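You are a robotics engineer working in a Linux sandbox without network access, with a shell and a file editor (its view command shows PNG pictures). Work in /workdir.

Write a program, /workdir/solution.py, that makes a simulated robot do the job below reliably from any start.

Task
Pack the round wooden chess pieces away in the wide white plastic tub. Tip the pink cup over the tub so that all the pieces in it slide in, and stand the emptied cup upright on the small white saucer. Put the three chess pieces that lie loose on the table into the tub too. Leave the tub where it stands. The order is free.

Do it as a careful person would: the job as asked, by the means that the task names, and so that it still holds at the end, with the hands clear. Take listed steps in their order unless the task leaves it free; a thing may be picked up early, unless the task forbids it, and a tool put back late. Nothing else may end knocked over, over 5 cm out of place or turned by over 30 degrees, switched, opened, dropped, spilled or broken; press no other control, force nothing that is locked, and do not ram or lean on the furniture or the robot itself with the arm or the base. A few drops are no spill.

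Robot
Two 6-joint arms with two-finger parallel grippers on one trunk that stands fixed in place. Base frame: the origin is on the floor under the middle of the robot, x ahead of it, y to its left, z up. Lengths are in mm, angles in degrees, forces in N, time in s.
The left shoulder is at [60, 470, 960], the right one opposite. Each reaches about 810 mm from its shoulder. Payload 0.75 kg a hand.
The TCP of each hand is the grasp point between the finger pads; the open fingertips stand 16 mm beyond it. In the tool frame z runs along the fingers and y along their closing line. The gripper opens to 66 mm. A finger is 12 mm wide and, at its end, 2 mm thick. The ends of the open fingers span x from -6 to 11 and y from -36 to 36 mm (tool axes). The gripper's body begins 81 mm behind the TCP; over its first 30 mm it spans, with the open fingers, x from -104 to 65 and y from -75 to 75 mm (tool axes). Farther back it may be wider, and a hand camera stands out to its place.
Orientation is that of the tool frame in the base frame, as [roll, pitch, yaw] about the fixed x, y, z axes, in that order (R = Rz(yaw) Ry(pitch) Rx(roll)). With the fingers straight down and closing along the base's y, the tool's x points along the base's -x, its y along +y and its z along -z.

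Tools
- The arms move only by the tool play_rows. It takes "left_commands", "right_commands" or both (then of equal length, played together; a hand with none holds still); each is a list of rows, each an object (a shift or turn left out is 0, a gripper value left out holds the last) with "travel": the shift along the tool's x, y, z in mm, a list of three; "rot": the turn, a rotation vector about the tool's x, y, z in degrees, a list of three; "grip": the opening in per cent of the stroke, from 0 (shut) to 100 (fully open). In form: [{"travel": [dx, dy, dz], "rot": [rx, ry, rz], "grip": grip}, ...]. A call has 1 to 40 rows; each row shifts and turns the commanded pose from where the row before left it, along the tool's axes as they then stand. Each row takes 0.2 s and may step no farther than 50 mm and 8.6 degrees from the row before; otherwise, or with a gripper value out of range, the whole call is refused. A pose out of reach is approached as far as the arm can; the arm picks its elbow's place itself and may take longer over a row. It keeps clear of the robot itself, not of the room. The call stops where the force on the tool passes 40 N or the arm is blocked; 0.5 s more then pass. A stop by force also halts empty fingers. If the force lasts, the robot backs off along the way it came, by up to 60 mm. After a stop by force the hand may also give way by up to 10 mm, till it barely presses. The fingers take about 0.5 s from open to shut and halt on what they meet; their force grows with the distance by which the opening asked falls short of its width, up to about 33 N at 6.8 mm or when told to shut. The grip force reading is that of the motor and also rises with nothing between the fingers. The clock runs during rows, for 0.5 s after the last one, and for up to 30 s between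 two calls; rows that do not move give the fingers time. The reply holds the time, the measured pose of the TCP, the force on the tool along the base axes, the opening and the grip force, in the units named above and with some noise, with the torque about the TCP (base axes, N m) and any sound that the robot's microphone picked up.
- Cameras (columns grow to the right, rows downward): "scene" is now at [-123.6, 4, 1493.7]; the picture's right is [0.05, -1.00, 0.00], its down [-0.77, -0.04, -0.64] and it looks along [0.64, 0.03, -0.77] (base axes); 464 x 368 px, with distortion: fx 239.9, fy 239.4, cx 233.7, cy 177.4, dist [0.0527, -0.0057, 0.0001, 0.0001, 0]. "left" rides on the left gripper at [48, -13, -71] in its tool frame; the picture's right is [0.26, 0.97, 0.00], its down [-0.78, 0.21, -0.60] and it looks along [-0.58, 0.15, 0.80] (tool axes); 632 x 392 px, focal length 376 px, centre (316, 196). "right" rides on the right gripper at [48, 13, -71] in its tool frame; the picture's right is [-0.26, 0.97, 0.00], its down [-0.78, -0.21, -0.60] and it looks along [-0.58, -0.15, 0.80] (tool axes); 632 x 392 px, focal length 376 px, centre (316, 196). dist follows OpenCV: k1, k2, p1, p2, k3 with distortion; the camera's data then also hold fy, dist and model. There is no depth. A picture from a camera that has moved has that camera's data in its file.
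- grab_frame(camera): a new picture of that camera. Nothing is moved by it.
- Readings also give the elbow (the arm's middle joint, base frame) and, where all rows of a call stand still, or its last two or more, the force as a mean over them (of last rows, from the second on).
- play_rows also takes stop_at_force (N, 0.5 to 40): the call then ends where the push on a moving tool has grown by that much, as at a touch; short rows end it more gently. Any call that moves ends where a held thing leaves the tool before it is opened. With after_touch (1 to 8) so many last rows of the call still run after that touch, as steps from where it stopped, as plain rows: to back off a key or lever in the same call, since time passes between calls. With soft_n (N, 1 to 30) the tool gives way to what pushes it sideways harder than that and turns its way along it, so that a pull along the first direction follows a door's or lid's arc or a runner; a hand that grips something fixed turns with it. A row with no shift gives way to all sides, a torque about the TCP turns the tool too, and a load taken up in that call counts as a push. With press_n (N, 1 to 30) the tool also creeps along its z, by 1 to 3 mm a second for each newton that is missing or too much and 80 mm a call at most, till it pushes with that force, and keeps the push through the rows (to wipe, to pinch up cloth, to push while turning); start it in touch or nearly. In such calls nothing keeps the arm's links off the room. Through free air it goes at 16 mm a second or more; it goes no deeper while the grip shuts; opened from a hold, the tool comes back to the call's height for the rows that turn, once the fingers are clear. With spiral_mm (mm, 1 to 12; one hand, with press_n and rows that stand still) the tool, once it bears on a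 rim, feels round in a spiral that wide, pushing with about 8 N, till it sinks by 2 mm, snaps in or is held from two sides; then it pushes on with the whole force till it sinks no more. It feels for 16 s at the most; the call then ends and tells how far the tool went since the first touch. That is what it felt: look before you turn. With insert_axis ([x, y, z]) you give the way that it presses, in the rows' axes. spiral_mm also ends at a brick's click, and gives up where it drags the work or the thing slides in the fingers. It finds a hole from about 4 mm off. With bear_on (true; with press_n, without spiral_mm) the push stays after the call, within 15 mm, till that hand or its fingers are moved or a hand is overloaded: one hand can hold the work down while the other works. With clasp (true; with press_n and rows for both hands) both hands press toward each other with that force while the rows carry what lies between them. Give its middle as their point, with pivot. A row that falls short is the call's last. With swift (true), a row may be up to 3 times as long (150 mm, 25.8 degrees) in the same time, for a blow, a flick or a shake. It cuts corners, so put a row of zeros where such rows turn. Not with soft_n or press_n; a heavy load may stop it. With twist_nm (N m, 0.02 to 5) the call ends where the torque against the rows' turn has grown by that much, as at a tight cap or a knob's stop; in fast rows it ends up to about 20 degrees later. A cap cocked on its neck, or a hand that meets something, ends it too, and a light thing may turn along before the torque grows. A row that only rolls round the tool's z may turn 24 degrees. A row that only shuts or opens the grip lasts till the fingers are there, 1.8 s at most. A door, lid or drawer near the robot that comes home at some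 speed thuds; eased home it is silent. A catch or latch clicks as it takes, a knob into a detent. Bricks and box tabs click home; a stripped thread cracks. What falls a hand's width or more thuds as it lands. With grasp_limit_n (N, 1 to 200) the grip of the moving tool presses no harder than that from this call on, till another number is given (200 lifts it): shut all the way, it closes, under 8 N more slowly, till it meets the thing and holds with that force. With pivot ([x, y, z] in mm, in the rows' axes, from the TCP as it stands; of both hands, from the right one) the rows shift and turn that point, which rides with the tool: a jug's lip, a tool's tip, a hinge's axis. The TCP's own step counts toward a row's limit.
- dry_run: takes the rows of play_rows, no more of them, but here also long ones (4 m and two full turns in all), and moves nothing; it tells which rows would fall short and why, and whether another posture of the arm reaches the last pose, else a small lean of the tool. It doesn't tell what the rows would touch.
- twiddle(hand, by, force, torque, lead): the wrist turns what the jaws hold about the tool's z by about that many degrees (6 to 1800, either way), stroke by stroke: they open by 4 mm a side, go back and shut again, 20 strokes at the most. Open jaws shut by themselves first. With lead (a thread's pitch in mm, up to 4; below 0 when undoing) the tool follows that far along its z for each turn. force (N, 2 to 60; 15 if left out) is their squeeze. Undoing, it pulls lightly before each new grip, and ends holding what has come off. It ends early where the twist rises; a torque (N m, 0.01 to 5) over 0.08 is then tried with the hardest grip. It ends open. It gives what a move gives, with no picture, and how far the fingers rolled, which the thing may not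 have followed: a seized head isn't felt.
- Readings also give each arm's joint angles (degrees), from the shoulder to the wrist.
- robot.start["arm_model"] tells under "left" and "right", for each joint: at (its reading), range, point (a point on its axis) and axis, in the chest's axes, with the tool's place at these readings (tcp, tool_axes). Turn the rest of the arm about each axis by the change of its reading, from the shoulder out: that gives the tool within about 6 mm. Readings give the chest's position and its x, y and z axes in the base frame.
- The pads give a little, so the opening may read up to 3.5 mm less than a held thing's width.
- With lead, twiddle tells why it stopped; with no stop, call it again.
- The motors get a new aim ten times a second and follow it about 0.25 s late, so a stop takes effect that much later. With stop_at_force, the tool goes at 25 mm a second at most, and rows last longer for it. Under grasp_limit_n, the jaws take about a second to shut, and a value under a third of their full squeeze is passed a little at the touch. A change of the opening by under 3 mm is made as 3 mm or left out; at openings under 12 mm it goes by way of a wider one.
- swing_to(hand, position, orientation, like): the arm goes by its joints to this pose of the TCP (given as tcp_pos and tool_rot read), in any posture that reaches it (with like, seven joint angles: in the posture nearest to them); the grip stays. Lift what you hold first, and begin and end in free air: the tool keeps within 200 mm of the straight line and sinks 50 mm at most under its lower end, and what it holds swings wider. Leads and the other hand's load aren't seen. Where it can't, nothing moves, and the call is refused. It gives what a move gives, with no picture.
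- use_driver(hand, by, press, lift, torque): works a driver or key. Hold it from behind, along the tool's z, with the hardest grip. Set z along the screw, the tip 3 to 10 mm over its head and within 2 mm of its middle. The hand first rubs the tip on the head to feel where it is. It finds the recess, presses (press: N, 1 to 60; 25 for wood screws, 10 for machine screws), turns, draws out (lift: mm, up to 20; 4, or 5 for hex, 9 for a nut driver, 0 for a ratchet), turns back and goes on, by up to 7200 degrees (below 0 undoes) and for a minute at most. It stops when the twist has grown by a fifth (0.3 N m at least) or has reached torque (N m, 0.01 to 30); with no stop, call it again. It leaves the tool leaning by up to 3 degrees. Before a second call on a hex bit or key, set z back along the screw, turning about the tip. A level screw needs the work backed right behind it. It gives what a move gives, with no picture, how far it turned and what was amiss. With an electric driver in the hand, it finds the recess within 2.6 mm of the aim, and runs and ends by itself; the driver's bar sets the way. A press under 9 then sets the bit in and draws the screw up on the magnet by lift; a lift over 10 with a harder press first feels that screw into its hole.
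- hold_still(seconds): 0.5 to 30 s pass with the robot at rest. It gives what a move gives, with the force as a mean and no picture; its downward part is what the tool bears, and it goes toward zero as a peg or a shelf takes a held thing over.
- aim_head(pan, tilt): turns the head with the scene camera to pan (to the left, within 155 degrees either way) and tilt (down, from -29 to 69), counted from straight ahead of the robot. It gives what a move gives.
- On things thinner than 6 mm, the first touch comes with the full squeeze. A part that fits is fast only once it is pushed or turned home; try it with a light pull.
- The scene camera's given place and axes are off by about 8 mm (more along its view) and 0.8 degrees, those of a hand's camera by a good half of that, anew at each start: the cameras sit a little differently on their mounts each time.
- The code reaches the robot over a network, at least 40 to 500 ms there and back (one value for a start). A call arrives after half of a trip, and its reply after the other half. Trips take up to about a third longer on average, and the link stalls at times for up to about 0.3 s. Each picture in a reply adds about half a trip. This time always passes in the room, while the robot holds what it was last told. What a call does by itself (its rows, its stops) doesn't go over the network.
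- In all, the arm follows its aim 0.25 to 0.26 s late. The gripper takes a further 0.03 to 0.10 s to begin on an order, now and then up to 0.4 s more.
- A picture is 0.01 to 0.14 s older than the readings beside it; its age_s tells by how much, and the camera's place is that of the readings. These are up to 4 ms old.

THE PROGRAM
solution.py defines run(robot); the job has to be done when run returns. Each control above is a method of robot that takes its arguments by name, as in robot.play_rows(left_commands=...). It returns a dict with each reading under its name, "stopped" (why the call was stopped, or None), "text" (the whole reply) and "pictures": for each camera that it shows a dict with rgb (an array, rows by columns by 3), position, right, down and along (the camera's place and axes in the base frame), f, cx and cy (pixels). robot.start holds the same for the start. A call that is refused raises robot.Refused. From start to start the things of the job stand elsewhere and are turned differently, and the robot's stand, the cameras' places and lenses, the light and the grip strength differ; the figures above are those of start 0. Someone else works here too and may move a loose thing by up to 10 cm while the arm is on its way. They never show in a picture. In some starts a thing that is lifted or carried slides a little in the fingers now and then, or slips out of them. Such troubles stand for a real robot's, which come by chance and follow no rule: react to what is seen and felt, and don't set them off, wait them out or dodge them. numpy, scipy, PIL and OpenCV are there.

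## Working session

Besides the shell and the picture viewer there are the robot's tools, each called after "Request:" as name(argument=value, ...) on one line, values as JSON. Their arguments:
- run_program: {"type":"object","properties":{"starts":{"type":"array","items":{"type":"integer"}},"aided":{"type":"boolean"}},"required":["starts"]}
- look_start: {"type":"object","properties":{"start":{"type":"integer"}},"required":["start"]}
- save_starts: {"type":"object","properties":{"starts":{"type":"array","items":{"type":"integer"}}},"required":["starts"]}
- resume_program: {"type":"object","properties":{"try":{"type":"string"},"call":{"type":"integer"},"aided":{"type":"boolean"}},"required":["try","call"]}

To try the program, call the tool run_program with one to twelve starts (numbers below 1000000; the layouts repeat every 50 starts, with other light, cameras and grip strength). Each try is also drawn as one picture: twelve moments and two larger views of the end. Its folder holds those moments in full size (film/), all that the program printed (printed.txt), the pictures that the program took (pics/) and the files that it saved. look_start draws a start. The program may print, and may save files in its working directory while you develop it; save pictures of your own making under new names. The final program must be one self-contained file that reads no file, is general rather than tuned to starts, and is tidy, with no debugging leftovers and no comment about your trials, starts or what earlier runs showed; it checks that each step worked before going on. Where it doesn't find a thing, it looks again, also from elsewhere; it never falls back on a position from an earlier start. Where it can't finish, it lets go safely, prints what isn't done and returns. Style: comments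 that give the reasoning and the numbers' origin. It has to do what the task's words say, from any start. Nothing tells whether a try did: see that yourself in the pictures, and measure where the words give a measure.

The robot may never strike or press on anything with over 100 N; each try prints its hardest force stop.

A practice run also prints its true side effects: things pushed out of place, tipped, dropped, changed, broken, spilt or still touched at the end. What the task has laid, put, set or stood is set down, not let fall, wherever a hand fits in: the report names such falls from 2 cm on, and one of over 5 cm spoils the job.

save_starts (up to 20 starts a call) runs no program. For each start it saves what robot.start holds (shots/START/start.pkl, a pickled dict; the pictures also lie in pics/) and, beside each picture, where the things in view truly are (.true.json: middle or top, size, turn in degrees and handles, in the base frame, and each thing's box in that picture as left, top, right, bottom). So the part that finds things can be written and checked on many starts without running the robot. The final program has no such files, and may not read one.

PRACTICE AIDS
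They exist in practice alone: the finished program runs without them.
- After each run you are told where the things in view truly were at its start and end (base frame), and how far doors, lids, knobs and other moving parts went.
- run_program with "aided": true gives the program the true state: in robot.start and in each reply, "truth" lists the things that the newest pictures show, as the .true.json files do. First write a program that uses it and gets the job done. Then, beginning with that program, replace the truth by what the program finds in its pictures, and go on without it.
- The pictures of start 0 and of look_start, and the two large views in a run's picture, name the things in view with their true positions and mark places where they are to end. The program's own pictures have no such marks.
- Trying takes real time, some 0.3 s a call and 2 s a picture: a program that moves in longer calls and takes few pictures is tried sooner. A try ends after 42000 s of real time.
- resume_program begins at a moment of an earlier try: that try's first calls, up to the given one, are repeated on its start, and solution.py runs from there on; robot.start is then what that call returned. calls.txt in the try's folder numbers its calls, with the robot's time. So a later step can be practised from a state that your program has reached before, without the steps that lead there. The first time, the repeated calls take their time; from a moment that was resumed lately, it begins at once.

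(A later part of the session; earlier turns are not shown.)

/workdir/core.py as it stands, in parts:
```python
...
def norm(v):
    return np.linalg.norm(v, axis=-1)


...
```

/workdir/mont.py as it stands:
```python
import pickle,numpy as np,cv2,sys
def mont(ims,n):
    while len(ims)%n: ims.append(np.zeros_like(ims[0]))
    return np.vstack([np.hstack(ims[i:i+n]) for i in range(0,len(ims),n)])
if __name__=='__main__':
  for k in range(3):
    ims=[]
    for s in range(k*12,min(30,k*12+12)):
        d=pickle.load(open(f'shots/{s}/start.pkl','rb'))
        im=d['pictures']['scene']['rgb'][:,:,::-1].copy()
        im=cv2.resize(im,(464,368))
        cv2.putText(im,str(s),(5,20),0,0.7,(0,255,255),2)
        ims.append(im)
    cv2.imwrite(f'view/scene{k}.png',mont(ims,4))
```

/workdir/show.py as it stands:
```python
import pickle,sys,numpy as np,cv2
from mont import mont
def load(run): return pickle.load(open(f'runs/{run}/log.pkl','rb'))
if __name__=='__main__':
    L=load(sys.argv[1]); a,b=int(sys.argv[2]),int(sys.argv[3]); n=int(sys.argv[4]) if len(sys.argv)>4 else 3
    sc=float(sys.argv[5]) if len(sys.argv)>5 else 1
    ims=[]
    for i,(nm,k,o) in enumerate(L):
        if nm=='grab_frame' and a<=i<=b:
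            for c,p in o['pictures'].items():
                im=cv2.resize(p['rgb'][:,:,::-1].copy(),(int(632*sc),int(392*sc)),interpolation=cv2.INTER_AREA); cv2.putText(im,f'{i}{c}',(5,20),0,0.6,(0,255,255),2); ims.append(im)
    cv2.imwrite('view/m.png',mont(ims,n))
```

Request:
run_program(starts=[1,3,4,5,7,8,10,11,12,13,15,16], aided=true)

```text
start 1: the program ran to its end; ended at 44 s after 36 calls; force stops 0; side effects: none; picture: runs/009_start1/film.png
truly, at the start (base frame, mm): plastic cup middle [450.0, 150.0, 755.0], turned 90.0 degrees; coconut basin middle [562.0, -16.0, 760.0], turned -85.0 degrees; red adviser chess piece middle [450.0, 150.0, 755.0], turned 90.0 degrees; red elephant chess piece middle [450.0, 150.0, 741.0], turned 90.0 degrees; dipping dish middle [233.0, 33.0, 741.0], turned 175.0 degrees; black general chess piece middle [567.0, -307.0, 737.0], turned 139.0 degrees; black elephant chess piece middle [272.0, -107.0, 737.0], turned 24.0 degrees; red horse chess piece middle [340.0, 25.0, 737.0], turned -136.0 degrees
truly, at the end (base frame, mm): plastic cup middle [232.0, 33.0, 768.0], turned -79.0 degrees; coconut basin middle [554.0, -11.0, 760.0], turned -84.0 degrees; red adviser chess piece middle [503.0, 30.0, 749.0], turned -135.0 degrees; red elephant chess piece middle [580.0, 23.0, 741.0], turned -27.0 degrees; dipping dish middle [232.0, 33.0, 741.0], turned 176.0 degrees; black general chess piece middle [503.0, -239.0, 737.0], turned 134.0 degrees; black elephant chess piece middle [527.0, 9.0, 741.0], turned 69.0 degrees; red horse chess piece middle [340.0, 25.0, 737.0], turned -136.0 degrees; detergent tablet middle [720.0, -10.0, 743.0], turned 90.0 degrees; detergent tablet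 middle [720.0, -50.0, 743.0], turned 90.0 degrees; detergent tablet tray middle [720.0, -50.0, 737.0], turned 90.0 degrees; detergent tablet middle [720.0, -90.0, 743.0], turned 90.0 degrees
piece left [ 269. -113.  728.] -12 [ 0.4 -5.   3.5] 30.0
piece right [ 553. -296.  729.] 0 [ 3.2  4.6 -0.3] 0.0
at cup left 6.0 [-0.6 -2.9  4.3]
width 58.2
at saucer [ 1.5 -0.7  4.5]
Traceback (most recent call last):
  File "solution.py", line 1066, in run
    try: _run(t)
         ~~~~^^^
  File "solution.py", line 1051, in run
    job.empty_cup()
    ~~~~~~~~~~~~~^^
  File "solution.py", line 1041, in empty_cup
    self.play(arm)
    ~~~~~~~~~^^^^^
  File "solution.py", line 910, in play
    raise Stopped(reply['text'][:300])
<run_path>.Stopped: clock: 43.5
left_tcp_pos: [571.9, 166.5, 1069.3]
left_tool_rot: [124.8, -54.5, 29.1]
left_wrist_force: [15.4, -11.2, -5.3]
left_moment: [-0.24, -0.13, -0.25]
left_gripper_width: 65.9
left_finger_force: 0.0
left_joint angles: [30.3, 12.9, 0.0, 97.3, -46.7, -1.4, -103.3]
left_elbow: [167.9, 407.2, 123

start 3: the program ran to its end; ended at 47 s after 39 calls; force stops 0; side effects: none; picture: runs/009_start3/film.png
truly, at the start (base frame, mm): plastic cup middle [400.0, 200.0, 755.0], turned 90.0 degrees; coconut basin middle [530.0, 0.0, 760.0], turned 90.0 degrees; red adviser chess piece middle [400.0, 200.0, 755.0], turned 90.0 degrees; red elephant chess piece middle [400.0, 200.0, 741.0], turned 90.0 degrees; dipping dish middle [258.0, 227.0, 741.0], turned 100.0 degrees; black general chess piece middle [431.0, -204.0, 737.0], turned -90.0 degrees; black elephant chess piece middle [355.0, 5.0, 737.0], turned 44.0 degrees; red horse chess piece middle [280.0, -109.0, 737.0], turned 4.0 degrees; folding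 table middle [450.0, 0.0, 365.0], turned 90.0 degrees
truly, at the end (base frame, mm): plastic cup middle [259.0, 229.0, 767.0], turned 173.0 degrees; coconut basin middle [530.0, 1.0, 760.0], turned 90.0 degrees; red adviser chess piece middle [491.0, 62.0, 750.0], turned 97.0 degrees; red elephant chess piece middle [472.0, 22.0, 749.0], turned 23.0 degrees; dipping dish middle [258.0, 230.0, 741.0], turned 100.0 degrees; black general chess piece middle [520.0, -25.0, 741.0], turned 127.0 degrees; black elephant chess piece middle [527.0, 18.0, 741.0], turned -59.0 degrees; red horse chess piece middle [280.0, -109.0, 737.0], turned 4.0 degrees
piece right [ 428. -202.  730.] 0 [3.2 3.6 0.6] 30.1
piece right [352.   7. 731.] 0 [-0.6  0.6 -2.4] 30.4
at cup left 30.0 [-1.2 -1.9  0.9]
width 56.1
at saucer [ 0.8 -1.7  0.6]

start 4: the program ran to its end; ended at 40 s after 36 calls; force stops 0; side effects: none; picture: runs/009_start4/film.png
truly, at the start (base frame, mm): plastic cup middle [450.0, 250.0, 755.0], turned 90.0 degrees; coconut basin middle [546.0, 30.0, 760.0], turned -4.0 degrees; red adviser chess piece middle [450.0, 250.0, 755.0], turned 90.0 degrees; dipping dish middle [333.0, 236.0, 741.0], turned 26.0 degrees; black general chess piece middle [516.0, -217.0, 737.0], turned 134.0 degrees; black elephant chess piece middle [306.0, -77.0, 737.0], turned 71.0 degrees; red horse chess piece middle [247.0, 55.0, 737.0], turned -42.0 degrees
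truly, at the end (base frame, mm): plastic cup middle [332.0, 237.0, 767.0], turned 165.0 degrees; coconut basin middle [542.0, 30.0, 760.0], turned -5.0 degrees; red adviser chess piece middle [516.0, 57.0, 741.0], turned -48.0 degrees; red elephant chess piece middle [492.0, 35.0, 741.0], turned -129.0 degrees; dipping dish middle [333.0, 235.0, 741.0], turned 28.0 degrees; black general chess piece middle [513.0, 10.0, 741.0], turned -152.0 degrees; black elephant chess piece middle [306.0, -77.0, 737.0], turned 71.0 degrees; red horse chess piece middle [247.0, 55.0, 737.0], turned -42.0 degrees
piece right [ 511. -214.  729.] 0 [3.7 5.5 1.5] 29.4
at cup left 42.0 [-0.8 -0.4  3.9]
width 58.0
at saucer [ 0.  -0.1  5.7]

start 5: the program ran to its end; ended at 29 s after 23 calls; force stops 0; side effects: none; picture: runs/009_start5/film.png
truly, at the start (base frame, mm): plastic cup middle [450.0, 150.0, 755.0], turned 90.0 degrees; coconut basin middle [580.0, -50.0, 760.0], turned 90.0 degrees; red adviser chess piece middle [450.0, 150.0, 755.0], turned 90.0 degrees; dipping dish middle [303.0, 117.0, 741.0], turned -175.0 degrees; black general chess piece middle [585.0, -215.0, 737.0], turned -5.0 degrees; black elephant chess piece middle [421.0, -260.0, 737.0], turned 127.0 degrees; red horse chess piece middle [293.0, -29.0, 737.0], turned 132.0 degrees
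truly, at the end (base frame, mm): plastic cup middle [546.0, 86.0, 755.0], turned 80.0 degrees; coconut basin middle [580.0, -51.0, 760.0], turned 90.0 degrees; red adviser chess piece middle [539.0, 97.0, 763.0], turned -145.0 degrees; red elephant chess piece middle [545.0, 94.0, 741.0], turned 94.0 degrees; dipping dish middle [303.0, 117.0, 741.0], turned -175.0 degrees; black general chess piece middle [545.0, -30.0, 741.0], turned -7.0 degrees; black elephant chess piece middle [581.0, -57.0, 741.0], turned -10.0 degrees; red horse chess piece middle [257.0, -90.0, 737.0], turned 136.0 degrees; folding table middle [500.0, -50.0, 365.0], turned 90.0 degrees
piece right [ 425. -262.  729.] 0 [ 1.6 -0.6  1.8] 30.4
piece right [ 588. -219.  729.] -12 [1.3 2.2 0.7] 29.8
at cup left 288.0 [ 2.1 -0.8  0.2]
width 55.2
Traceback (most recent call last):
  File "solution.py", line 1066, in run
    try: _run(t)
         ~~~~^^^
  File "solution.py", line 1051, in run
    job.empty_cup()
    ~~~~~~~~~~~~~^^
  File "solution.py", line 1017, in empty_cup
    self.play(arm)
    ~~~~~~~~~^^^^^
  File "solution.py", line 910, in play
    raise Stopped(reply['text'][:300])
<run_path>.Stopped: clock: 29.0
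left_tcp_pos: [572.9, 61.8, 859.3]
left_tool_rot: [-155.2, -51.2, -69.4]
left_wrist_force: [2.4, -0.6, -1.8]
left_moment: [-0.18, -0.02, -0.36]
left_gripper_width: 20.5
left_finger_force: 0.0
left_joint angles: [38.4, 41.9, 0.0, 82.9, 111.4, 0.3, 49.8]
left_elbow: [252.1, 318.0, 1144.0]

start 7: the program ran to its end; ended at 52 s after 39 calls; force stops 0; side effects: none; picture: runs/009_start7/film.png
truly, at the start (base frame, mm): plastic cup middle [400.0, 200.0, 755.0], turned 90.0 degrees; coconut basin middle [493.0, -21.0, 760.0], turned 83.0 degrees; red adviser chess piece middle [400.0, 200.0, 755.0], turned 90.0 degrees; dipping dish middle [277.0, 122.0, 741.0], turned -89.0 degrees; black general chess piece middle [502.0, -329.0, 737.0], turned -137.0 degrees; black elephant chess piece middle [243.0, -201.0, 737.0], turned 85.0 degrees; red horse chess piece middle [310.0, -101.0, 737.0], turned 118.0 degrees
truly, at the end (base frame, mm): plastic cup middle [281.0, 122.0, 767.0], turned -10.0 degrees; coconut basin middle [494.0, -26.0, 760.0], turned 83.0 degrees; red adviser chess piece middle [453.0, -1.0, 741.0], turned 114.0 degrees; red elephant chess piece middle [503.0, 1.0, 749.0], turned 57.0 degrees; dipping dish middle [281.0, 122.0, 741.0], turned -88.0 degrees; black general chess piece middle [502.0, -329.0, 737.0], turned -137.0 degrees; black elephant chess piece middle [504.0, -40.0, 741.0], turned -67.0 degrees; red horse chess piece middle [454.0, -52.0, 741.0], turned 117.0 degrees
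piece right [313. -99. 728.] 0 [3.8 1.8 1.7] 29.6
piece right [ 244. -199.  728.] 12 [2.3 1.  2.4] 30.3
at cup left 282.0 [2.9 0.4 2.6]
width 55.9
at saucer [ 2. -1.  2.]

start 8: the program ran to its end; ended at 43 s after 37 calls; force stops 0; side effects: none; picture: runs/009_start8/film.png
truly, at the start (base frame, mm): plastic cup middle [450.0, 200.0, 755.0], turned 90.0 degrees; coconut basin middle [559.0, 15.0, 760.0], turned 175.0 degrees; red adviser chess piece middle [450.0, 200.0, 755.0], turned 90.0 degrees; dipping dish middle [243.0, 168.0, 741.0], turned 74.0 degrees; black general chess piece middle [396.0, -276.0, 737.0], turned -6.0 degrees; black elephant chess piece middle [485.0, -137.0, 737.0], turned -37.0 degrees; red horse chess piece middle [308.0, -37.0, 737.0], turned -15.0 degrees; folding table middle [500.0, 0.0, 365.0], turned 90.0 degrees
truly, at the end (base frame, mm): plastic cup middle [247.0, 165.0, 767.0], turned -31.0 degrees; coconut basin middle [554.0, 13.0, 760.0], turned 173.0 degrees; red adviser chess piece middle [600.0, 54.0, 749.0], turned -176.0 degrees; red elephant chess piece middle [492.0, 6.0, 747.0], turned 88.0 degrees; dipping dish middle [247.0, 165.0, 741.0], turned 74.0 degrees; black general chess piece middle [521.0, 20.0, 741.0], turned -83.0 degrees; black elephant chess piece middle [485.0, -137.0, 737.0], turned -37.0 degrees; red horse chess piece middle [546.0, -19.0, 741.0], turned -118.0 degrees
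piece right [304. -38. 730.] 0 [3.1 3.  1.4] 30.6
piece right [ 393. -276.  730.] 0 [0.6 2.6 1. ] 30.4
at cup left 288.0 [ 1.8 -1.2  2.9]
width 55.6
at saucer [ 1.7 -2.   4.5]

start 10: the program ran to its end; ended at 38 s after 38 calls; force stops 0; side effects: none; picture: runs/009_start10/film.png
truly, at the start (base frame, mm): plastic cup middle [400.0, 200.0, 755.0], turned 90.0 degrees; coconut basin middle [503.0, 37.0, 760.0], turned -179.0 degrees; red adviser chess piece middle [400.0, 200.0, 755.0], turned 90.0 degrees; red elephant chess piece middle [400.0, 200.0, 741.0], turned 90.0 degrees; dipping dish middle [252.0, 67.0, 741.0], turned -56.0 degrees; black general chess piece middle [341.0, -222.0, 737.0], turned 53.0 degrees; black elephant chess piece middle [236.0, -198.0, 737.0], turned -107.0 degrees; red horse chess piece middle [268.0, -98.0, 737.0], turned 167.0 degrees; folding table middle [450.0, 0.0, 365.0], turned 90.0 degrees
truly, at the end (base frame, mm): plastic cup middle [253.0, 65.0, 767.0], turned 24.0 degrees; coconut basin middle [503.0, 35.0, 760.0], turned -179.0 degrees; red adviser chess piece middle [449.0, 61.0, 741.0], turned 107.0 degrees; red elephant chess piece middle [487.0, 96.0, 750.0], turned 104.0 degrees; dipping dish middle [253.0, 65.0, 741.0], turned -55.0 degrees; black general chess piece middle [341.0, -222.0, 737.0], turned 53.0 degrees; black elephant chess piece middle [482.0, -2.0, 741.0], turned 132.0 degrees; red horse chess piece middle [268.0, -98.0, 737.0], turned 167.0 degrees
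piece right [ 237. -197.  730.] 12 [0.5 0.9 1.2] 29.5
at cup left 282.0 [1.3 1.7 2.8]
width 57.8
at saucer [ 1.8 -1.4  3.5]

start 11: the program ran to its end; ended at 48 s after 42 calls; force stops 0; side effects: none; picture: runs/009_start11/film.png
truly, at the start (base frame, mm): plastic cup middle [500.0, 200.0, 755.0], turned 90.0 degrees; coconut basin middle [580.0, -2.0, 760.0], turned 89.0 degrees; red adviser chess piece middle [500.0, 200.0, 755.0], turned 90.0 degrees; dipping dish middle [297.0, 134.0, 741.0], turned 134.0 degrees; black general chess piece middle [487.0, -212.0, 737.0], turned 1.0 degrees; black elephant chess piece middle [347.0, -175.0, 737.0], turned -175.0 degrees; red horse chess piece middle [326.0, -93.0, 737.0], turned -143.0 degrees
truly, at the end (base frame, mm): plastic cup middle [297.0, 134.0, 768.0], turned 43.0 degrees; coconut basin middle [575.0, -5.0, 760.0], turned 88.0 degrees; red adviser chess piece middle [536.0, -36.0, 747.0], turned 112.0 degrees; red elephant chess piece middle [523.0, -8.0, 749.0], turned 163.0 degrees; dipping dish middle [297.0, 134.0, 741.0], turned 135.0 degrees; black general chess piece middle [554.0, 8.0, 755.0], turned -39.0 degrees; black elephant chess piece middle [547.0, 8.0, 741.0], turned 61.0 degrees; red horse chess piece middle [567.0, -42.0, 741.0], turned 150.0 degrees
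piece right [321. -93. 729.] 0 [0.3 2.7 3.1] 30.0
piece right [ 345. -174.  730.] 0 [1.8 3.2 2.2] 29.6
piece right [ 480. -213.  730.] 0 [2.  0.6 1. ] 30.4
at cup left 300.0 [ 2.3 -2.6  2.3]
width 55.5
at saucer [-0.7 -3.3  4.1]

start 12: the program ran to its end; ended at 36 s after 37 calls; force stops 0; side effects: none; picture: runs/009_start12/film.png
truly, at the start (base frame, mm): plastic cup middle [500.0, -300.0, 755.0], turned -90.0 degrees; coconut basin middle [370.0, -100.0, 760.0], turned -90.0 degrees; red adviser chess piece middle [500.0, -300.0, 755.0], turned -90.0 degrees; dipping dish middle [703.0, -293.0, 741.0], turned -126.0 degrees; black general chess piece middle [416.0, 106.0, 737.0], turned 142.0 degrees; black elephant chess piece middle [502.0, 78.0, 737.0], turned -75.0 degrees; red horse chess piece middle [569.0, 27.0, 737.0], turned 163.0 degrees; detergent tablet middle [230.0, -140.0, 743.0], turned -90.0 degrees; detergent tablet middle [230.0, -100.0, 743.0], turned -90.0 degrees; detergent tablet tray middle [230.0, -100.0, 737.0], turned -90.0 degrees; detergent tablet middle [230.0, -60.0, 743.0], turned -90.0 degrees
truly, at the end (base frame, mm): plastic cup middle [690.0, -280.0, 767.0], turned -142.0 degrees; coconut basin middle [370.0, -100.0, 760.0], turned -90.0 degrees; red adviser chess piece middle [356.0, -142.0, 741.0], turned -85.0 degrees; red elephant chess piece middle [379.0, -162.0, 749.0], turned 96.0 degrees; dipping dish middle [690.0, -279.0, 741.0], turned -133.0 degrees; black general chess piece middle [350.0, -60.0, 741.0], turned 113.0 degrees; black elephant chess piece middle [507.0, 134.0, 737.0], turned -70.0 degrees; red horse chess piece middle [397.0, -111.0, 741.0], turned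 138.0 degrees; detergent tablet middle [230.0, -140.0, 743.0], turned -90.0 degrees; detergent tablet middle [230.0, -100.0, 743.0], turned -90.0 degrees; detergent tablet tray middle [230.0, -100.0, 737.0], turned -90.0 degrees; detergent tablet middle [230.0, -60.0, 743.0], turned -90.0 degrees
piece left [416. 101. 729.] 0 [ 4.8 -3.8  2.1] 29.3
piece left [569.  26. 729.] 36 [ 0.2 -2.2  1. ] 30.4
at cup right 54.0 [1.7 2.7 1.2]
width 56.8
at saucer [0.5 0.1 0. ]

start 13: the program ran to its end; ended at 31 s after 35 calls; force stops 0; side effects: none; picture: runs/009_start13/film.png
truly, at the start (base frame, mm): plastic cup middle [450.0, 150.0, 755.0], turned 90.0 degrees; coconut basin middle [547.0, -37.0, 760.0], turned -168.0 degrees; red adviser chess piece middle [450.0, 150.0, 755.0], turned 90.0 degrees; dipping dish middle [343.0, 152.0, 741.0], turned 166.0 degrees; black general chess piece middle [414.0, -234.0, 737.0], turned 151.0 degrees; black elephant chess piece middle [346.0, -190.0, 737.0], turned -80.0 degrees; red horse chess piece middle [246.0, -3.0, 737.0], turned -28.0 degrees
truly, at the end (base frame, mm): plastic cup middle [342.0, 153.0, 767.0], turned 66.0 degrees; coconut basin middle [546.0, -37.0, 760.0], turned -169.0 degrees; red adviser chess piece middle [536.0, -24.0, 741.0], turned 129.0 degrees; red elephant chess piece middle [502.0, -29.0, 741.0], turned -175.0 degrees; dipping dish middle [342.0, 153.0, 741.0], turned 167.0 degrees; black general chess piece middle [414.0, -234.0, 737.0], turned 151.0 degrees; black elephant chess piece middle [346.0, -190.0, 737.0], turned -80.0 degrees; red horse chess piece middle [246.0, -3.0, 737.0], turned -28.0 degrees
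at cup left 282.0 [ 2.3 -0.1  1.9]
width 56.5
at saucer [ 0.7 -2.   3.9]

start 15: the program ran to its end; ended at 41 s after 38 calls; force stops 0; side effects: none; picture: runs/009_start15/film.png
truly, at the start (base frame, mm): plastic cup middle [400.0, 200.0, 755.0], turned 90.0 degrees; coconut basin middle [497.0, 6.0, 760.0], turned 76.0 degrees; red adviser chess piece middle [400.0, 200.0, 755.0], turned 90.0 degrees; red elephant chess piece middle [400.0, 200.0, 741.0], turned 90.0 degrees; dipping dish middle [246.0, 107.0, 741.0], turned -65.0 degrees; black general chess piece middle [377.0, -210.0, 737.0], turned -153.0 degrees; black elephant chess piece middle [241.0, -31.0, 737.0], turned -103.0 degrees; red horse chess piece middle [289.0, -8.0, 737.0], turned -96.0 degrees; folding table middle [450.0, 0.0, 365.0], turned 90.0 degrees
truly, at the end (base frame, mm): plastic cup middle [247.0, 106.0, 768.0], turned 44.0 degrees; coconut basin middle [497.0, 6.0, 760.0], turned 76.0 degrees; red adviser chess piece middle [439.0, -1.0, 741.0], turned -141.0 degrees; red elephant chess piece middle [438.0, 5.0, 755.0], turned -156.0 degrees; dipping dish middle [247.0, 106.0, 741.0], turned -65.0 degrees; black general chess piece middle [377.0, -210.0, 737.0], turned -153.0 degrees; black elephant chess piece middle [474.0, -26.0, 741.0], turned 136.0 degrees; red horse chess piece middle [289.0, -8.0, 737.0], turned -96.0 degrees
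piece right [243. -30. 730.] 12 [3.2 0.  0.5] 30.2
at cup left 282.0 [ 0.6 -0.5  2.6]
width 56.8
at saucer [ 1.7 -4.5  8. ]

start 16: the program ran to its end; ended at 58 s after 39 calls; force stops 0; side effects: none; picture: runs/009_start16/film.png
truly, at the start (base frame, mm): plastic cup middle [450.0, 200.0, 755.0], turned 90.0 degrees; coconut basin middle [567.0, -26.0, 760.0], turned 91.0 degrees; red adviser chess piece middle [450.0, 200.0, 755.0], turned 90.0 degrees; dipping dish middle [328.0, 174.0, 741.0], turned 8.0 degrees; black general chess piece middle [417.0, -210.0, 737.0], turned 37.0 degrees; black elephant chess piece middle [253.0, -55.0, 737.0], turned 82.0 degrees; red horse chess piece middle [406.0, -104.0, 737.0], turned 35.0 degrees
truly, at the end (base frame, mm): plastic cup middle [329.0, 175.0, 767.0], turned 89.0 degrees; coconut basin middle [567.0, -26.0, 760.0], turned 91.0 degrees; red adviser chess piece middle [536.0, 2.0, 741.0], turned 140.0 degrees; red elephant chess piece middle [512.0, -16.0, 748.0], turned 85.0 degrees; dipping dish middle [329.0, 175.0, 741.0], turned 8.0 degrees; black general chess piece middle [562.0, -42.0, 741.0], turned 82.0 degrees; black elephant chess piece middle [576.0, -10.0, 741.0], turned -21.0 degrees; red horse chess piece middle [406.0, -104.0, 737.0], turned 35.0 degrees
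piece right [ 415. -207.  729.] 0 [2.3 3.1 2. ] 30.7
piece right [250. -52. 729.] 12 [ 0.3  0.  -0.1] 30.4
at cup left 294.0 [ 1.7 -1.5  0.9]
width 55.1
at saucer [ 2.1 -3.8  2.3]
```

```bash
cd /workdir && cat > moves.py <<'EOF'
import pickle,sys,numpy as np
np.set_printoptions(suppress=True,precision=1,linewidth=170)
def load(run): return pickle.load(open(f'runs/{run}/log.pkl','rb'))
short=lambda n:n.replace(' chess piece','').replace('plastic ','').replace('coconut ','').replace('dipping ','')
for run in sys.argv[1:]:
    L=load(run); last={}; print('==',run)
    for i,(n,k,o) in enumerate(L):
        ch=[]
        for t in o.get('truth',[]):
            c=np.array(t['centre']); nm=short(t['name'])
            if nm in last and np.linalg.norm(c-last[nm])>1.9: ch.append('%s %s%s'%(nm,c.astype(int),' tilt%d'%t['tilt'] if t.get('tilt') else ''))
            if nm not in last or np.linalg.norm(c-last[nm])>1.9: last[nm]=c
        if n=='grab_frame': d=k['camera']
        elif n=='start': d=''
        else: d='%s t%.1f L%s w%.0f R%s w%.0f %s'%({a[0]:len(b) for a,b in k.items() if 'commands' in a},o['clock'],np.array(o['left_tcp_pos']).astype(int),o['left_gripper_width'],np.array(o['right_tcp_pos']).astype(int),o['right_gripper_width'],o['stopped'] or '')
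        print(i,n[:4],d,'|',' ; '.join(ch), {k_:v for k_,v in o.items() if 'sound' in k_ or 'heard' in k_} or '')
EOF
python3 moves.py 009_start5 009_start1; python3 -c "
from show import load
L=load('009_start5'); print(L[-1][2]['text']); print([k for k in L[-1][2]])"
```

```text
== 009_start5
0 star  |  
1 play {'r': 3, 'l': 3} t1.5 L[ 349  326 1038] w66 R[ 431 -271  797] w66  | detergent tablet [720 -10 743] 
2 grab right |  
3 play {'r': 4, 'l': 4} t4.2 L[ 328  399 1012] w66 R[ 426 -258  746] w30  | black elephant [ 423 -261  737] 
4 play {'r': 14} t7.6 L[ 328  399 1011] w66 R[569 -70 839] w30  | black elephant [574 -66 835] tilt25 
5 grab right |  
6 play {'r': 13} t11.2 L[ 328  399 1011] w66 R[299 -32 792] w66  | black elephant [582 -56 741] ; red horse [289 -36 737] 
7 grab right | red horse [268 -72 737] 
8 play {'r': 1} t12.3 L[ 327  399 1011] w66 R[278 -68 787] w66  | red horse [257 -90 737] 
9 grab right |  
10 play {'r': 8} t14.9 L[ 327  399 1011] w66 R[ 580 -216  786] w66  |  
11 grab right |  
12 play {'r': 4} t17.0 L[ 327  399 1011] w66 R[ 582 -215  744] w30  |  
13 play {'r': 6} t18.9 L[ 327  399 1011] w66 R[540 -32 837] w30  | black general [545 -30 832] tilt12 
14 grab right |  
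15 play {'l': 11, 'r': 11} t22.0 L[438 197 833] w66 R[ 512 -190  940] w44  | black general [545 -29 741] 
16 grab left |  
17 play {'l': 2, 'r': 2} t23.3 L[420 198 768] w66 R[ 466 -269  982] w44  |  
18 grab left |  
19 play {'l': 3, 'r': 3} t24.9 L[438 145 753] w66 R[ 368 -373 1013] w44  |  
20 grab left |  
21 play {'l': 1, 'r': 1} t26.1 L[439 144 753] w55 R[ 328 -401 1013] w44  |  
22 grab left |  
23 play {'l': 10} t29.0 L[572  61 859] w20 R[ 326 -403 1013] w44 stopped in row 6 (left hand): the held thing left the tool; the commanded pose is now the measured one | cup [546  86 755] ; red adviser [539  97 763] tilt90 ; red elephant [545  94 741] 
== 009_start1
0 star  |  
1 play {'l': 3, 'r': 3} t1.6 L[345  22 791] w66 R[ 341 -342 1039] w66  | detergent tablet [720 -50 743] ; detergent tablet [720 -90 743] 
2 grab left | detergent tablet [720 -10 743] ; detergent tablet [720 -50 743] ; detergent tablet [720 -90 743] 
3 play {'l': 3, 'r': 3} t3.2 L[ 278 -104  790] w66 R[ 328 -396 1010] w66  | detergent tablet [720 -50 743] ; detergent tablet [720 -10 743] 
4 grab left | detergent tablet [720 -90 743] ; detergent tablet [720 -50 743] ; detergent tablet [720 -10 743] 
5 play {'l': 4} t5.4 L[ 266 -116  744] w30 R[ 327 -396 1010] w66  | black elephant [ 272 -109  737] tilt1 ; detergent tablet [720 -90 743] 
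6 play {'l': 8} t7.7 L[528   8 836] w30 R[ 327 -396 1010] w66  | black elephant [533  13 828] tilt12 ; detergent tablet [720 -10 743] ; detergent tablet [720 -50 743] ; detergent tablet [720 -90 743] 
7 grab left | black elephant [533  13 826] tilt12 ; detergent tablet [720 -10 743] ; detergent tablet [720 -50 743] ; detergent tablet [720 -90 743] 
8 play {'l': 12} t11.7 L[332  21 791] w66 R[ 327 -396 1010] w66  | basin [555 -13 760] ; black elephant [530  12 741] ; detergent tablet [720 -10 743] ; detergent tablet [720 -50 743] ; detergent tablet [720 -90 743] 
9 grab left | detergent tablet [720 -10 743] ; detergent tablet [720 -50 743] ; detergent tablet [720 -90 743] 
10 play {'r': 5, 'l': 5} t13.8 L[385 296 978] w66 R[ 555 -302  787] w66  | black general [ 561 -301  737] ; detergent tablet [720 -50 743] ; detergent tablet [720 -10 743] 
11 grab right | black general [ 533 -271  737] ; detergent tablet [720 -90 743] 
12 play {'r': 4, 'l': 4} t16.0 L[ 331  398 1009] w66 R[ 553 -287  747] w0  | black general [ 503 -239  737] 
13 play {'l': 7, 'r': 7} t18.2 L[383 134 836] w66 R[ 381 -377 1000] w66  |  
14 grab left |  
15 play {'l': 2, 'r': 2} t19.7 L[378 130 776] w66 R[ 328 -397 1014] w66  |  
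16 grab left |  
17 play {'l': 3} t21.4 L[434 132 760] w66 R[ 328 -398 1014] w66  |  
18 grab left |  
19 play {'l': 1} t23.1 L[436 131 760] w58 R[ 327 -398 1014] w66  | cup [450 147 755] ; red adviser [450 148 755] ; red elephant [450 148 741] 
20 grab left |  
21 play {'l': 7} t25.4 L[556 -31 872] w58 R[ 327 -398 1014] w66  | cup [567 -19 859] ; red adviser [568 -17 859] ; red elephant [568 -17 845] 
22 grab left | red adviser [568 -19 859] ; red elephant [568 -19 845] 
23 grab scene | cup [568 -21 859] 
24 play {'l': 15} t29.7 L[549 -38 858] w58 R[ 327 -398 1014] w66  | cup [576 -25 869] tilt125 ; basin [554 -11 760] ; red adviser [503  30 749] tilt90 ; red elephant [580  23 741] tilt180 ; black elephant [527   9 741] 
25 grab left |  
26 grab scene |  
27 grab right | detergent tablet [720 -10 743] ; detergent tablet [720 -50 743] ; detergent tablet [720 -90 743] 
28 play {'l': 18} t35.4 L[216  42 824] w58 R[ 326 -399 1014] w66  | cup [232  34 818] 
29 grab left |  
30 grab scene |  
31 grab right |  
32 play {'l': 3} t37.6 L[215  42 773] w58 R[ 326 -399 1014] w66  | cup [232  34 768] 
33 grab left |  
34 play {'l': 6} t40.2 L[268  63 849] w66 R[ 326 -399 1014] w66  |  
35 grab left |  
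36 play {'l': 15} t43.5 L[ 571  166 1069] w66 R[ 326 -399 1015] w66  | detergent tablet [720 -10 743] ; detergent tablet [720 -50 743] ; detergent tablet [720 -90 743] 
clock: 29.0
left_tcp_pos: [572.9, 61.8, 859.3]
left_tool_rot: [-155.2, -51.2, -69.4]
left_wrist_force: [2.4, -0.6, -1.8]
left_moment: [-0.18, -0.02, -0.36]
left_gripper_width: 20.5
left_finger_force: 0.0
left_joint angles: [38.4, 41.9, 0.0, 82.9, 111.4, 0.3, 49.8]
left_elbow: [252.1, 318.0, 1144.0]
right_tcp_pos: [326.5, -403.4, 1013.6]
right_tool_rot: [-179.0, -1.9, -106.6]
right_wrist_force: [2.3, 1.1, 1.7]
right_moment: [0.0, 0.27, -0.02]
right_gripper_width: 43.9
right_finger_force: 0.1
right_joint angles: [15.6, -15.0, 0.0, 115.0, -2.3, 80.2, -57.5]
right_elbow: [40.1, -475.1, 1265.0]
left joints allow a turn about the tool's z of: [360.0, -190.0]
chest position: [0.0, -0.1, 960.0]
chest axes: [[1.0, 0.0, 0.0], [0.0, 1.0, 0.0], [0.0, 0.0, 1.0]]
head pan, tilt: [9.5, 48.8]
stopped in row 6 (left hand): the held thing left the tool; the commanded pose is now the measured one
['stopped', 'text', 'clock', 'left_tcp_pos', 'left_tool_rot', 'left_wrist_force', 'left_moment', 'left_gripper_width', 'left_finger_force', 'left_joint angles', 'left_elbow', 'right_tcp_pos', 'right_tool_rot', 'right_wrist_force', 'right_moment', 'right_gripper_width', 'right_finger_force', 'right_joint angles', 'right_elbow', "left joints allow a turn about the tool's z of", 'chest position', 'chest axes', 'head pan, tilt', 'stopped in row 6 (left hand)', 'truth', 'pictures']
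```

```bash
cd /workdir && python3 -c "
from show import load
L=load('009_start1'); print(L[-1][2]['text'][-600:])"; python3 moves.py 009_start12 009_start4 009_start8 009_start11 | sed 's/ ; detergent tablet \[[^]]*\]//g; s/detergent tablet \[[^]]*\]//g' | grep -v "grab.*|  *$"; python3 show.py 009_start1 2 11 3
```

```text
 the arm can: row 9 (row 9: the arm can't take that pose from this posture; short by 59.0 mm and 18.0 degrees)
right_tcp_pos: [326.2, -399.3, 1015.0]
right_tool_rot: [179.4, 1.5, -111.2]
right_wrist_force: [5.1, 1.7, -0.7]
right_moment: [0.04, -0.12, 0.01]
right_gripper_width: 65.9
right_finger_force: 0.1
right_joint angles: [13.7, -15.3, 0.0, 114.9, 1.6, 80.0, -55.4]
right_elbow: [39.1, -475.0, 1264.9]
left joints allow a turn about the tool's z of: [100.0, -340.0]
chest position: [-0.1, -0.0, 959.9]
chest axes: [[1.0, 0.0, 0.0], [0.0, 1.0, 0.0], [0.0, 0.0, 1.0]]
head pan, tilt: [-13.0, 49.9]
== 009_start12
0 star  |  
1 play {'l': 4, 'r': 4} t1.6 L[432  95 796] w66 R[ 331 -399 1012] w66  |  
3 play {'l': 4} t4.1 L[423  92 747] w29 R[ 330 -401 1011] w66  |  
4 play {'l': 6} t5.9 L[351 -71 842] w29 R[ 330 -402 1011] w66  | black general [351 -55 829] tilt12 
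6 play {'l': 11} t9.0 L[498  66 792] w66 R[ 330 -402 1011] w66  | black general [350 -60 741] ; black elephant [505 109 737] 
7 grab left | black elephant [506 123 737] 
8 play {'l': 2} t10.1 L[555  14 793] w66 R[ 330 -402 1011] w66  | black elephant [507 134 737] 
10 play {'l': 4} t12.3 L[556  12 752] w30 R[ 330 -402 1011] w66  | red horse [570  24 737] 
11 play {'l': 7} t14.4 L[ 379 -137  842] w30 R[ 330 -402 1012] w66  | red horse [ 391 -131  831] 
13 play {'r': 11, 'l': 11} t17.5 L[458 188 966] w44 R[ 455 -336  829] w66  | red horse [ 391 -133  741] 
15 play {'r': 2, 'l': 2} t18.8 L[386 345 998] w44 R[ 457 -332  770] w66  |  
17 play {'r': 3, 'l': 3} t20.1 L[ 335  404 1002] w44 R[ 491 -286  757] w66  |  
19 play {'r': 1} t21.8 L[ 335  404 1002] w44 R[ 494 -285  758] w57  |  
21 play {'r': 8} t24.1 L[ 334  404 1002] w44 R[352 -85 864] w57  | cup [362 -87 866] tilt1 ; red adviser [362 -87 866] tilt1 ; red elephant [362 -87 852] tilt1 
24 play {'r': 15} t27.8 L[ 334  404 1002] w44 R[344 -80 856] w57  | cup [357 -80 869] tilt125 ; red adviser [ 356 -142  741] tilt180 ; red elephant [ 379 -162  749] tilt90 ; red horse [ 397 -111  741] {'heard': 'thud'}
28 play {'r': 12} t31.1 L[ 333  404 1002] w44 R[ 700 -279  819] w57  | cup [ 696 -288  810] tilt1 
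30 grab scene | cup [ 696 -288  808] tilt1 
32 play {'r': 2} t32.3 L[ 333  404 1002] w44 R[ 704 -278  777] w57  | cup [ 699 -286  768] tilt3 ; dish [ 699 -286  741] 
34 play {'r': 6} t34.3 L[ 333  405 1002] w44 R[ 649 -255  851] w66  | cup [ 690 -280  767] tilt21 ; dish [ 690 -279  741] 
36 play {'r': 6} t36.2 L[ 333  405 1002] w44 R[ 331 -403 1011] w66  |  
== 009_start4
0 star  |  
1 play {'l': 4, 'r': 4} t1.7 L[ 331  392 1015] w66 R[ 335 -400 1015] w66  |  
5 play {'r': 7, 'l': 7} t5.5 L[ 334  392 1013] w66 R[298 -68 792] w66  |  
7 play {'r': 4} t7.5 L[ 334  392 1013] w66 R[ 513 -203  786] w66  |  
9 play {'r': 4} t10.1 L[ 334  392 1013] w66 R[ 515 -202  746] w29  | black general [ 520 -213  737] 
10 play {'r': 8} t12.5 L[ 334  392 1013] w66 R[499  17 844] w29  | black general [513  10 834] tilt24 
12 play {'l': 5, 'r': 5} t15.3 L[397 218 827] w66 R[497  20 760] w43  | basin [542  30 760] ; black general [512  11 741] 
14 play {'l': 2, 'r': 2} t16.9 L[395 216 768] w66 R[499  20 836] w43  |  
16 play {'l': 3, 'r': 3} t18.8 L[438 254 755] w66 R[ 511 -154  942] w43  |  
18 play {'l': 1, 'r': 1} t20.3 L[438 255 753] w58 R[ 494 -216  966] w43  |  
20 play {'l': 8, 'r': 8} t23.1 L[563  29 862] w57 R[ 335 -407 1016] w43  | cup [564  29 856] tilt1 ; red adviser [565  28 856] tilt1 ; red elephant [565  28 842] tilt1 
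21 grab left | cup [564  27 856] tilt1 ; red adviser [565  26 856] tilt1 ; red elephant [566  26 842] tilt1 
23 play {'l': 15} t27.8 L[565  41 851] w57 R[ 334 -407 1016] w43  | cup [571  26 869] tilt123 ; red adviser [516  57 741] tilt180 ; red elephant [492  35 741] tilt180 {'heard': 'thud'}
27 play {'l': 11} t32.0 L[324 234 816] w55 R[ 334 -407 1016] w43  | cup [335 231 817] tilt3 
28 grab left | cup [334 232 815] tilt3 
31 play {'l': 3} t34.6 L[323 233 769] w55 R[ 334 -407 1016] w43  | cup [335 230 771] tilt2 ; dish [334 234 744] tilt9 
33 play {'l': 6} t37.4 L[336 179 841] w66 R[ 334 -408 1017] w43  | cup [332 237 767] tilt17 ; dish [333 235 741] 
35 play {'l': 4} t39.5 L[ 334  389 1009] w66 R[ 333 -408 1017] w43  |  
== 009_start8
0 star  |  
1 play {'r': 3, 'l': 3} t1.5 L[ 358  331 1031] w66 R[302 -33 793] w66  |  
3 play {'r': 4, 'l': 4} t3.8 L[ 327  395 1012] w66 R[313 -37 748] w31  | red horse [310 -34 737] 
4 play {'r': 9} t6.3 L[ 326  395 1011] w66 R[538 -28 845] w31  | red horse [541 -18 836] tilt24 
5 grab right | red horse [542 -19 833] tilt24 
6 play {'r': 10} t9.6 L[ 326  395 1011] w66 R[ 480 -138  793] w66  | basin [559  13 760] ; red horse [547 -15 741] 
8 play {'r': 4} t11.7 L[ 326  395 1011] w66 R[ 396 -277  792] w66  |  
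10 play {'r': 4} t14.5 L[ 325  395 1011] w66 R[ 399 -277  748] w30  | black general [ 398 -275  737] 
11 play {'r': 9} t17.1 L[ 325  395 1011] w66 R[519   7 845] w30  | black general [522  14 834] tilt24 
13 play {'l': 11, 'r': 11} t20.4 L[433 258 840] w66 R[ 510 -169  949] w43  | basin [555  13 760] ; black general [518  20 741] ; red horse [547 -19 741] 
15 play {'l': 2, 'r': 2} t22.2 L[450 258 784] w66 R[ 468 -255  987] w43  |  
17 play {'l': 3, 'r': 3} t23.9 L[467 204 770] w66 R[ 372 -366 1013] w43  |  
19 play {'l': 1, 'r': 1} t25.3 L[468 204 770] w56 R[ 331 -396 1011] w43  |  
21 play {'l': 8} t27.9 L[577   2 873] w56 R[ 330 -396 1011] w43  | cup [568  -4 863] ; red adviser [567  -4 863] ; red elephant [567  -4 849] 
22 grab left | red adviser [569  -5 863] ; red elephant [569  -5 849] 
24 play {'l': 15} t32.3 L[589   9 873] w56 R[ 330 -397 1011] w43  | cup [572  -8 867] tilt125 ; red adviser [600  54 749] tilt90 ; red elephant [492   6 747] tilt151 ; black general [521  20 741] 
28 play {'l': 10} t36.0 L[246 162 828] w56 R[ 330 -397 1011] w43  | cup [245 166 812] tilt1 
29 grab left | cup [245 168 812] tilt1 
32 play {'l': 3} t38.3 L[246 161 784] w56 R[ 329 -397 1011] w43  | cup [246 165 769] tilt4 ; dish [245 166 742] tilt4 
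34 play {'l': 6} t40.6 L[299 153 860] w66 R[ 329 -397 1011] w43  | cup [247 165 767] tilt5 ; dish [247 165 741] 
36 play {'l': 5} t42.7 L[ 325  392 1012] w66 R[ 329 -397 1011] w43  |  
== 009_start11
0 star  |  
1 play {'r': 3, 'l': 3} t1.4 L[ 359  326 1031] w66 R[323 -89 798] w66  |  
3 play {'r': 4, 'l': 4} t3.8 L[ 325  389 1007] w66 R[326 -89 749] w30  |  
4 play {'r': 8} t6.0 L[ 324  389 1007] w66 R[554 -42 842] w30  | red horse [559 -37 830] tilt25 
6 play {'r': 12} t9.4 L[ 324  389 1007] w66 R[ 485 -210  796] w66  | basin [576  -5 760] ; red horse [559 -40 741] 
8 play {'r': 4} t11.1 L[ 324  389 1007] w66 R[ 349 -171  791] w66  |  
10 play {'r': 4} t13.1 L[ 324  389 1007] w66 R[ 351 -168  750] w30  | black elephant [ 348 -172  737] 
11 play {'r': 11} t16.0 L[ 324  389 1007] w66 R[536  -4 843] w30  | black elephant [543   2 831] tilt24 
13 play {'r': 12} t19.2 L[ 324  389 1007] w66 R[ 489 -209  793] w66  | black elephant [545   6 741] 
15 play {'r': 4} t21.8 L[ 324  390 1008] w66 R[ 489 -211  749] w30  |  
16 play {'r': 7} t23.8 L[ 324  390 1008] w66 R[539  -8 841] w30  | black general [545  -3 829] tilt24 
18 play {'l': 11, 'r': 11} t27.2 L[475 253 836] w66 R[ 495 -219  971] w43  | black general [547   1 755] 
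20 play {'l': 2, 'r': 2} t28.4 L[480 259 778] w66 R[ 444 -296 1003] w43  |  
22 play {'l': 3, 'r': 3} t29.8 L[509 209 765] w66 R[ 338 -397 1017] w43  |  
24 play {'l': 1} t31.4 L[510 208 764] w56 R[ 336 -399 1017] w43  |  
26 play {'l': 9} t33.9 L[581   4 865] w56 R[ 336 -399 1017] w43  | cup [577  -3 862] tilt1 ; red adviser [575  -4 862] tilt1 ; red elephant [575  -4 848] tilt1 
29 play {'l': 15} t37.8 L[588  12 861] w56 R[ 335 -399 1017] w43  | cup [583  -7 870] tilt125 ; red adviser [536 -36 747] tilt151 ; red elephant [523  -8 749] tilt90 ; black general [554   8 755] ; black elephant [547   8 741] ; red horse [567 -42 741] {'heard': 'thud'}
33 play {'l': 11} t41.6 L[306 133 827] w54 R[ 335 -400 1017] w43  | cup [299 138 821] tilt1 
37 play {'l': 3} t43.3 L[306 131 780] w54 R[ 335 -400 1017] w43  | cup [298 136 774] tilt1 
39 play {'l': 6} t45.5 L[322 187 864] w66 R[ 335 -400 1017] w43  | cup [297 134 768] 
41 play {'l': 9} t48.2 L[ 327  398 1011] w66 R[ 335 -400 1017] w43  |  
```

```bash
cd /workdir && cat > ends.py <<'EOF'
import pickle,sys,glob,numpy as np
for f in sorted(glob.glob(f'runs/{sys.argv[1]}_start*/log.pkl'),key=lambda s:int(s.split('start')[1].split('/')[0])):
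    L=pickle.load(open(f,'rb')); seq=[]
    for i,(n,k,o) in enumerate(L):
        for t in o.get('truth',[]):
            if t['name']=='plastic cup' and i>len(L)-12: seq.append('%d:%d'%(i,t['tilt']))
    print(f.split('/')[1],' '.join(seq))
EOF
python3 ends.py 009
```

```text
009_start1 26:125 27:125 28:0 29:0 30:0 31:0 32:0 33:0 34:1 35:1 36:1
009_start3 29:118 30:6 31:6 32:6 33:6 34:6 35:6 36:8 37:8 38:8 39:8
009_start4 26:123 27:3 28:3 29:3 30:3 31:2 32:2 33:17 34:17 35:17 36:17
009_start5 13:0 14:0 15:0 16:0 17:0 18:0 19:0 20:0 21:0 22:0 23:0
009_start7 29:126 30:1 31:1 32:1 33:1 34:2 35:2 36:2 37:1 38:1 39:1
009_start8 27:125 28:1 29:1 30:1 31:1 32:4 33:5 34:5 35:5 36:5 37:5
009_start10 28:125 29:3 30:3 31:3 32:3 33:4 34:4 35:2 36:2 37:0 38:0
009_start11 32:125 33:1 34:1 35:1 36:1 37:1 38:1 39:0 40:0 41:0 42:0
009_start12 27:125 28:1 29:1 30:1 31:1 32:3 33:3 34:21 35:21 36:21 37:21
009_start13 25:125 26:0 27:0 28:0 29:0 30:0 31:0 32:1 33:1 34:1 35:1
009_start15 28:122 29:3 30:3 31:3 32:3 33:3 34:3 35:3 36:3 37:3 38:3
009_start16 29:126 30:1 31:1 32:1 33:1 34:0 35:0 36:3 37:3 38:3 39:3
```

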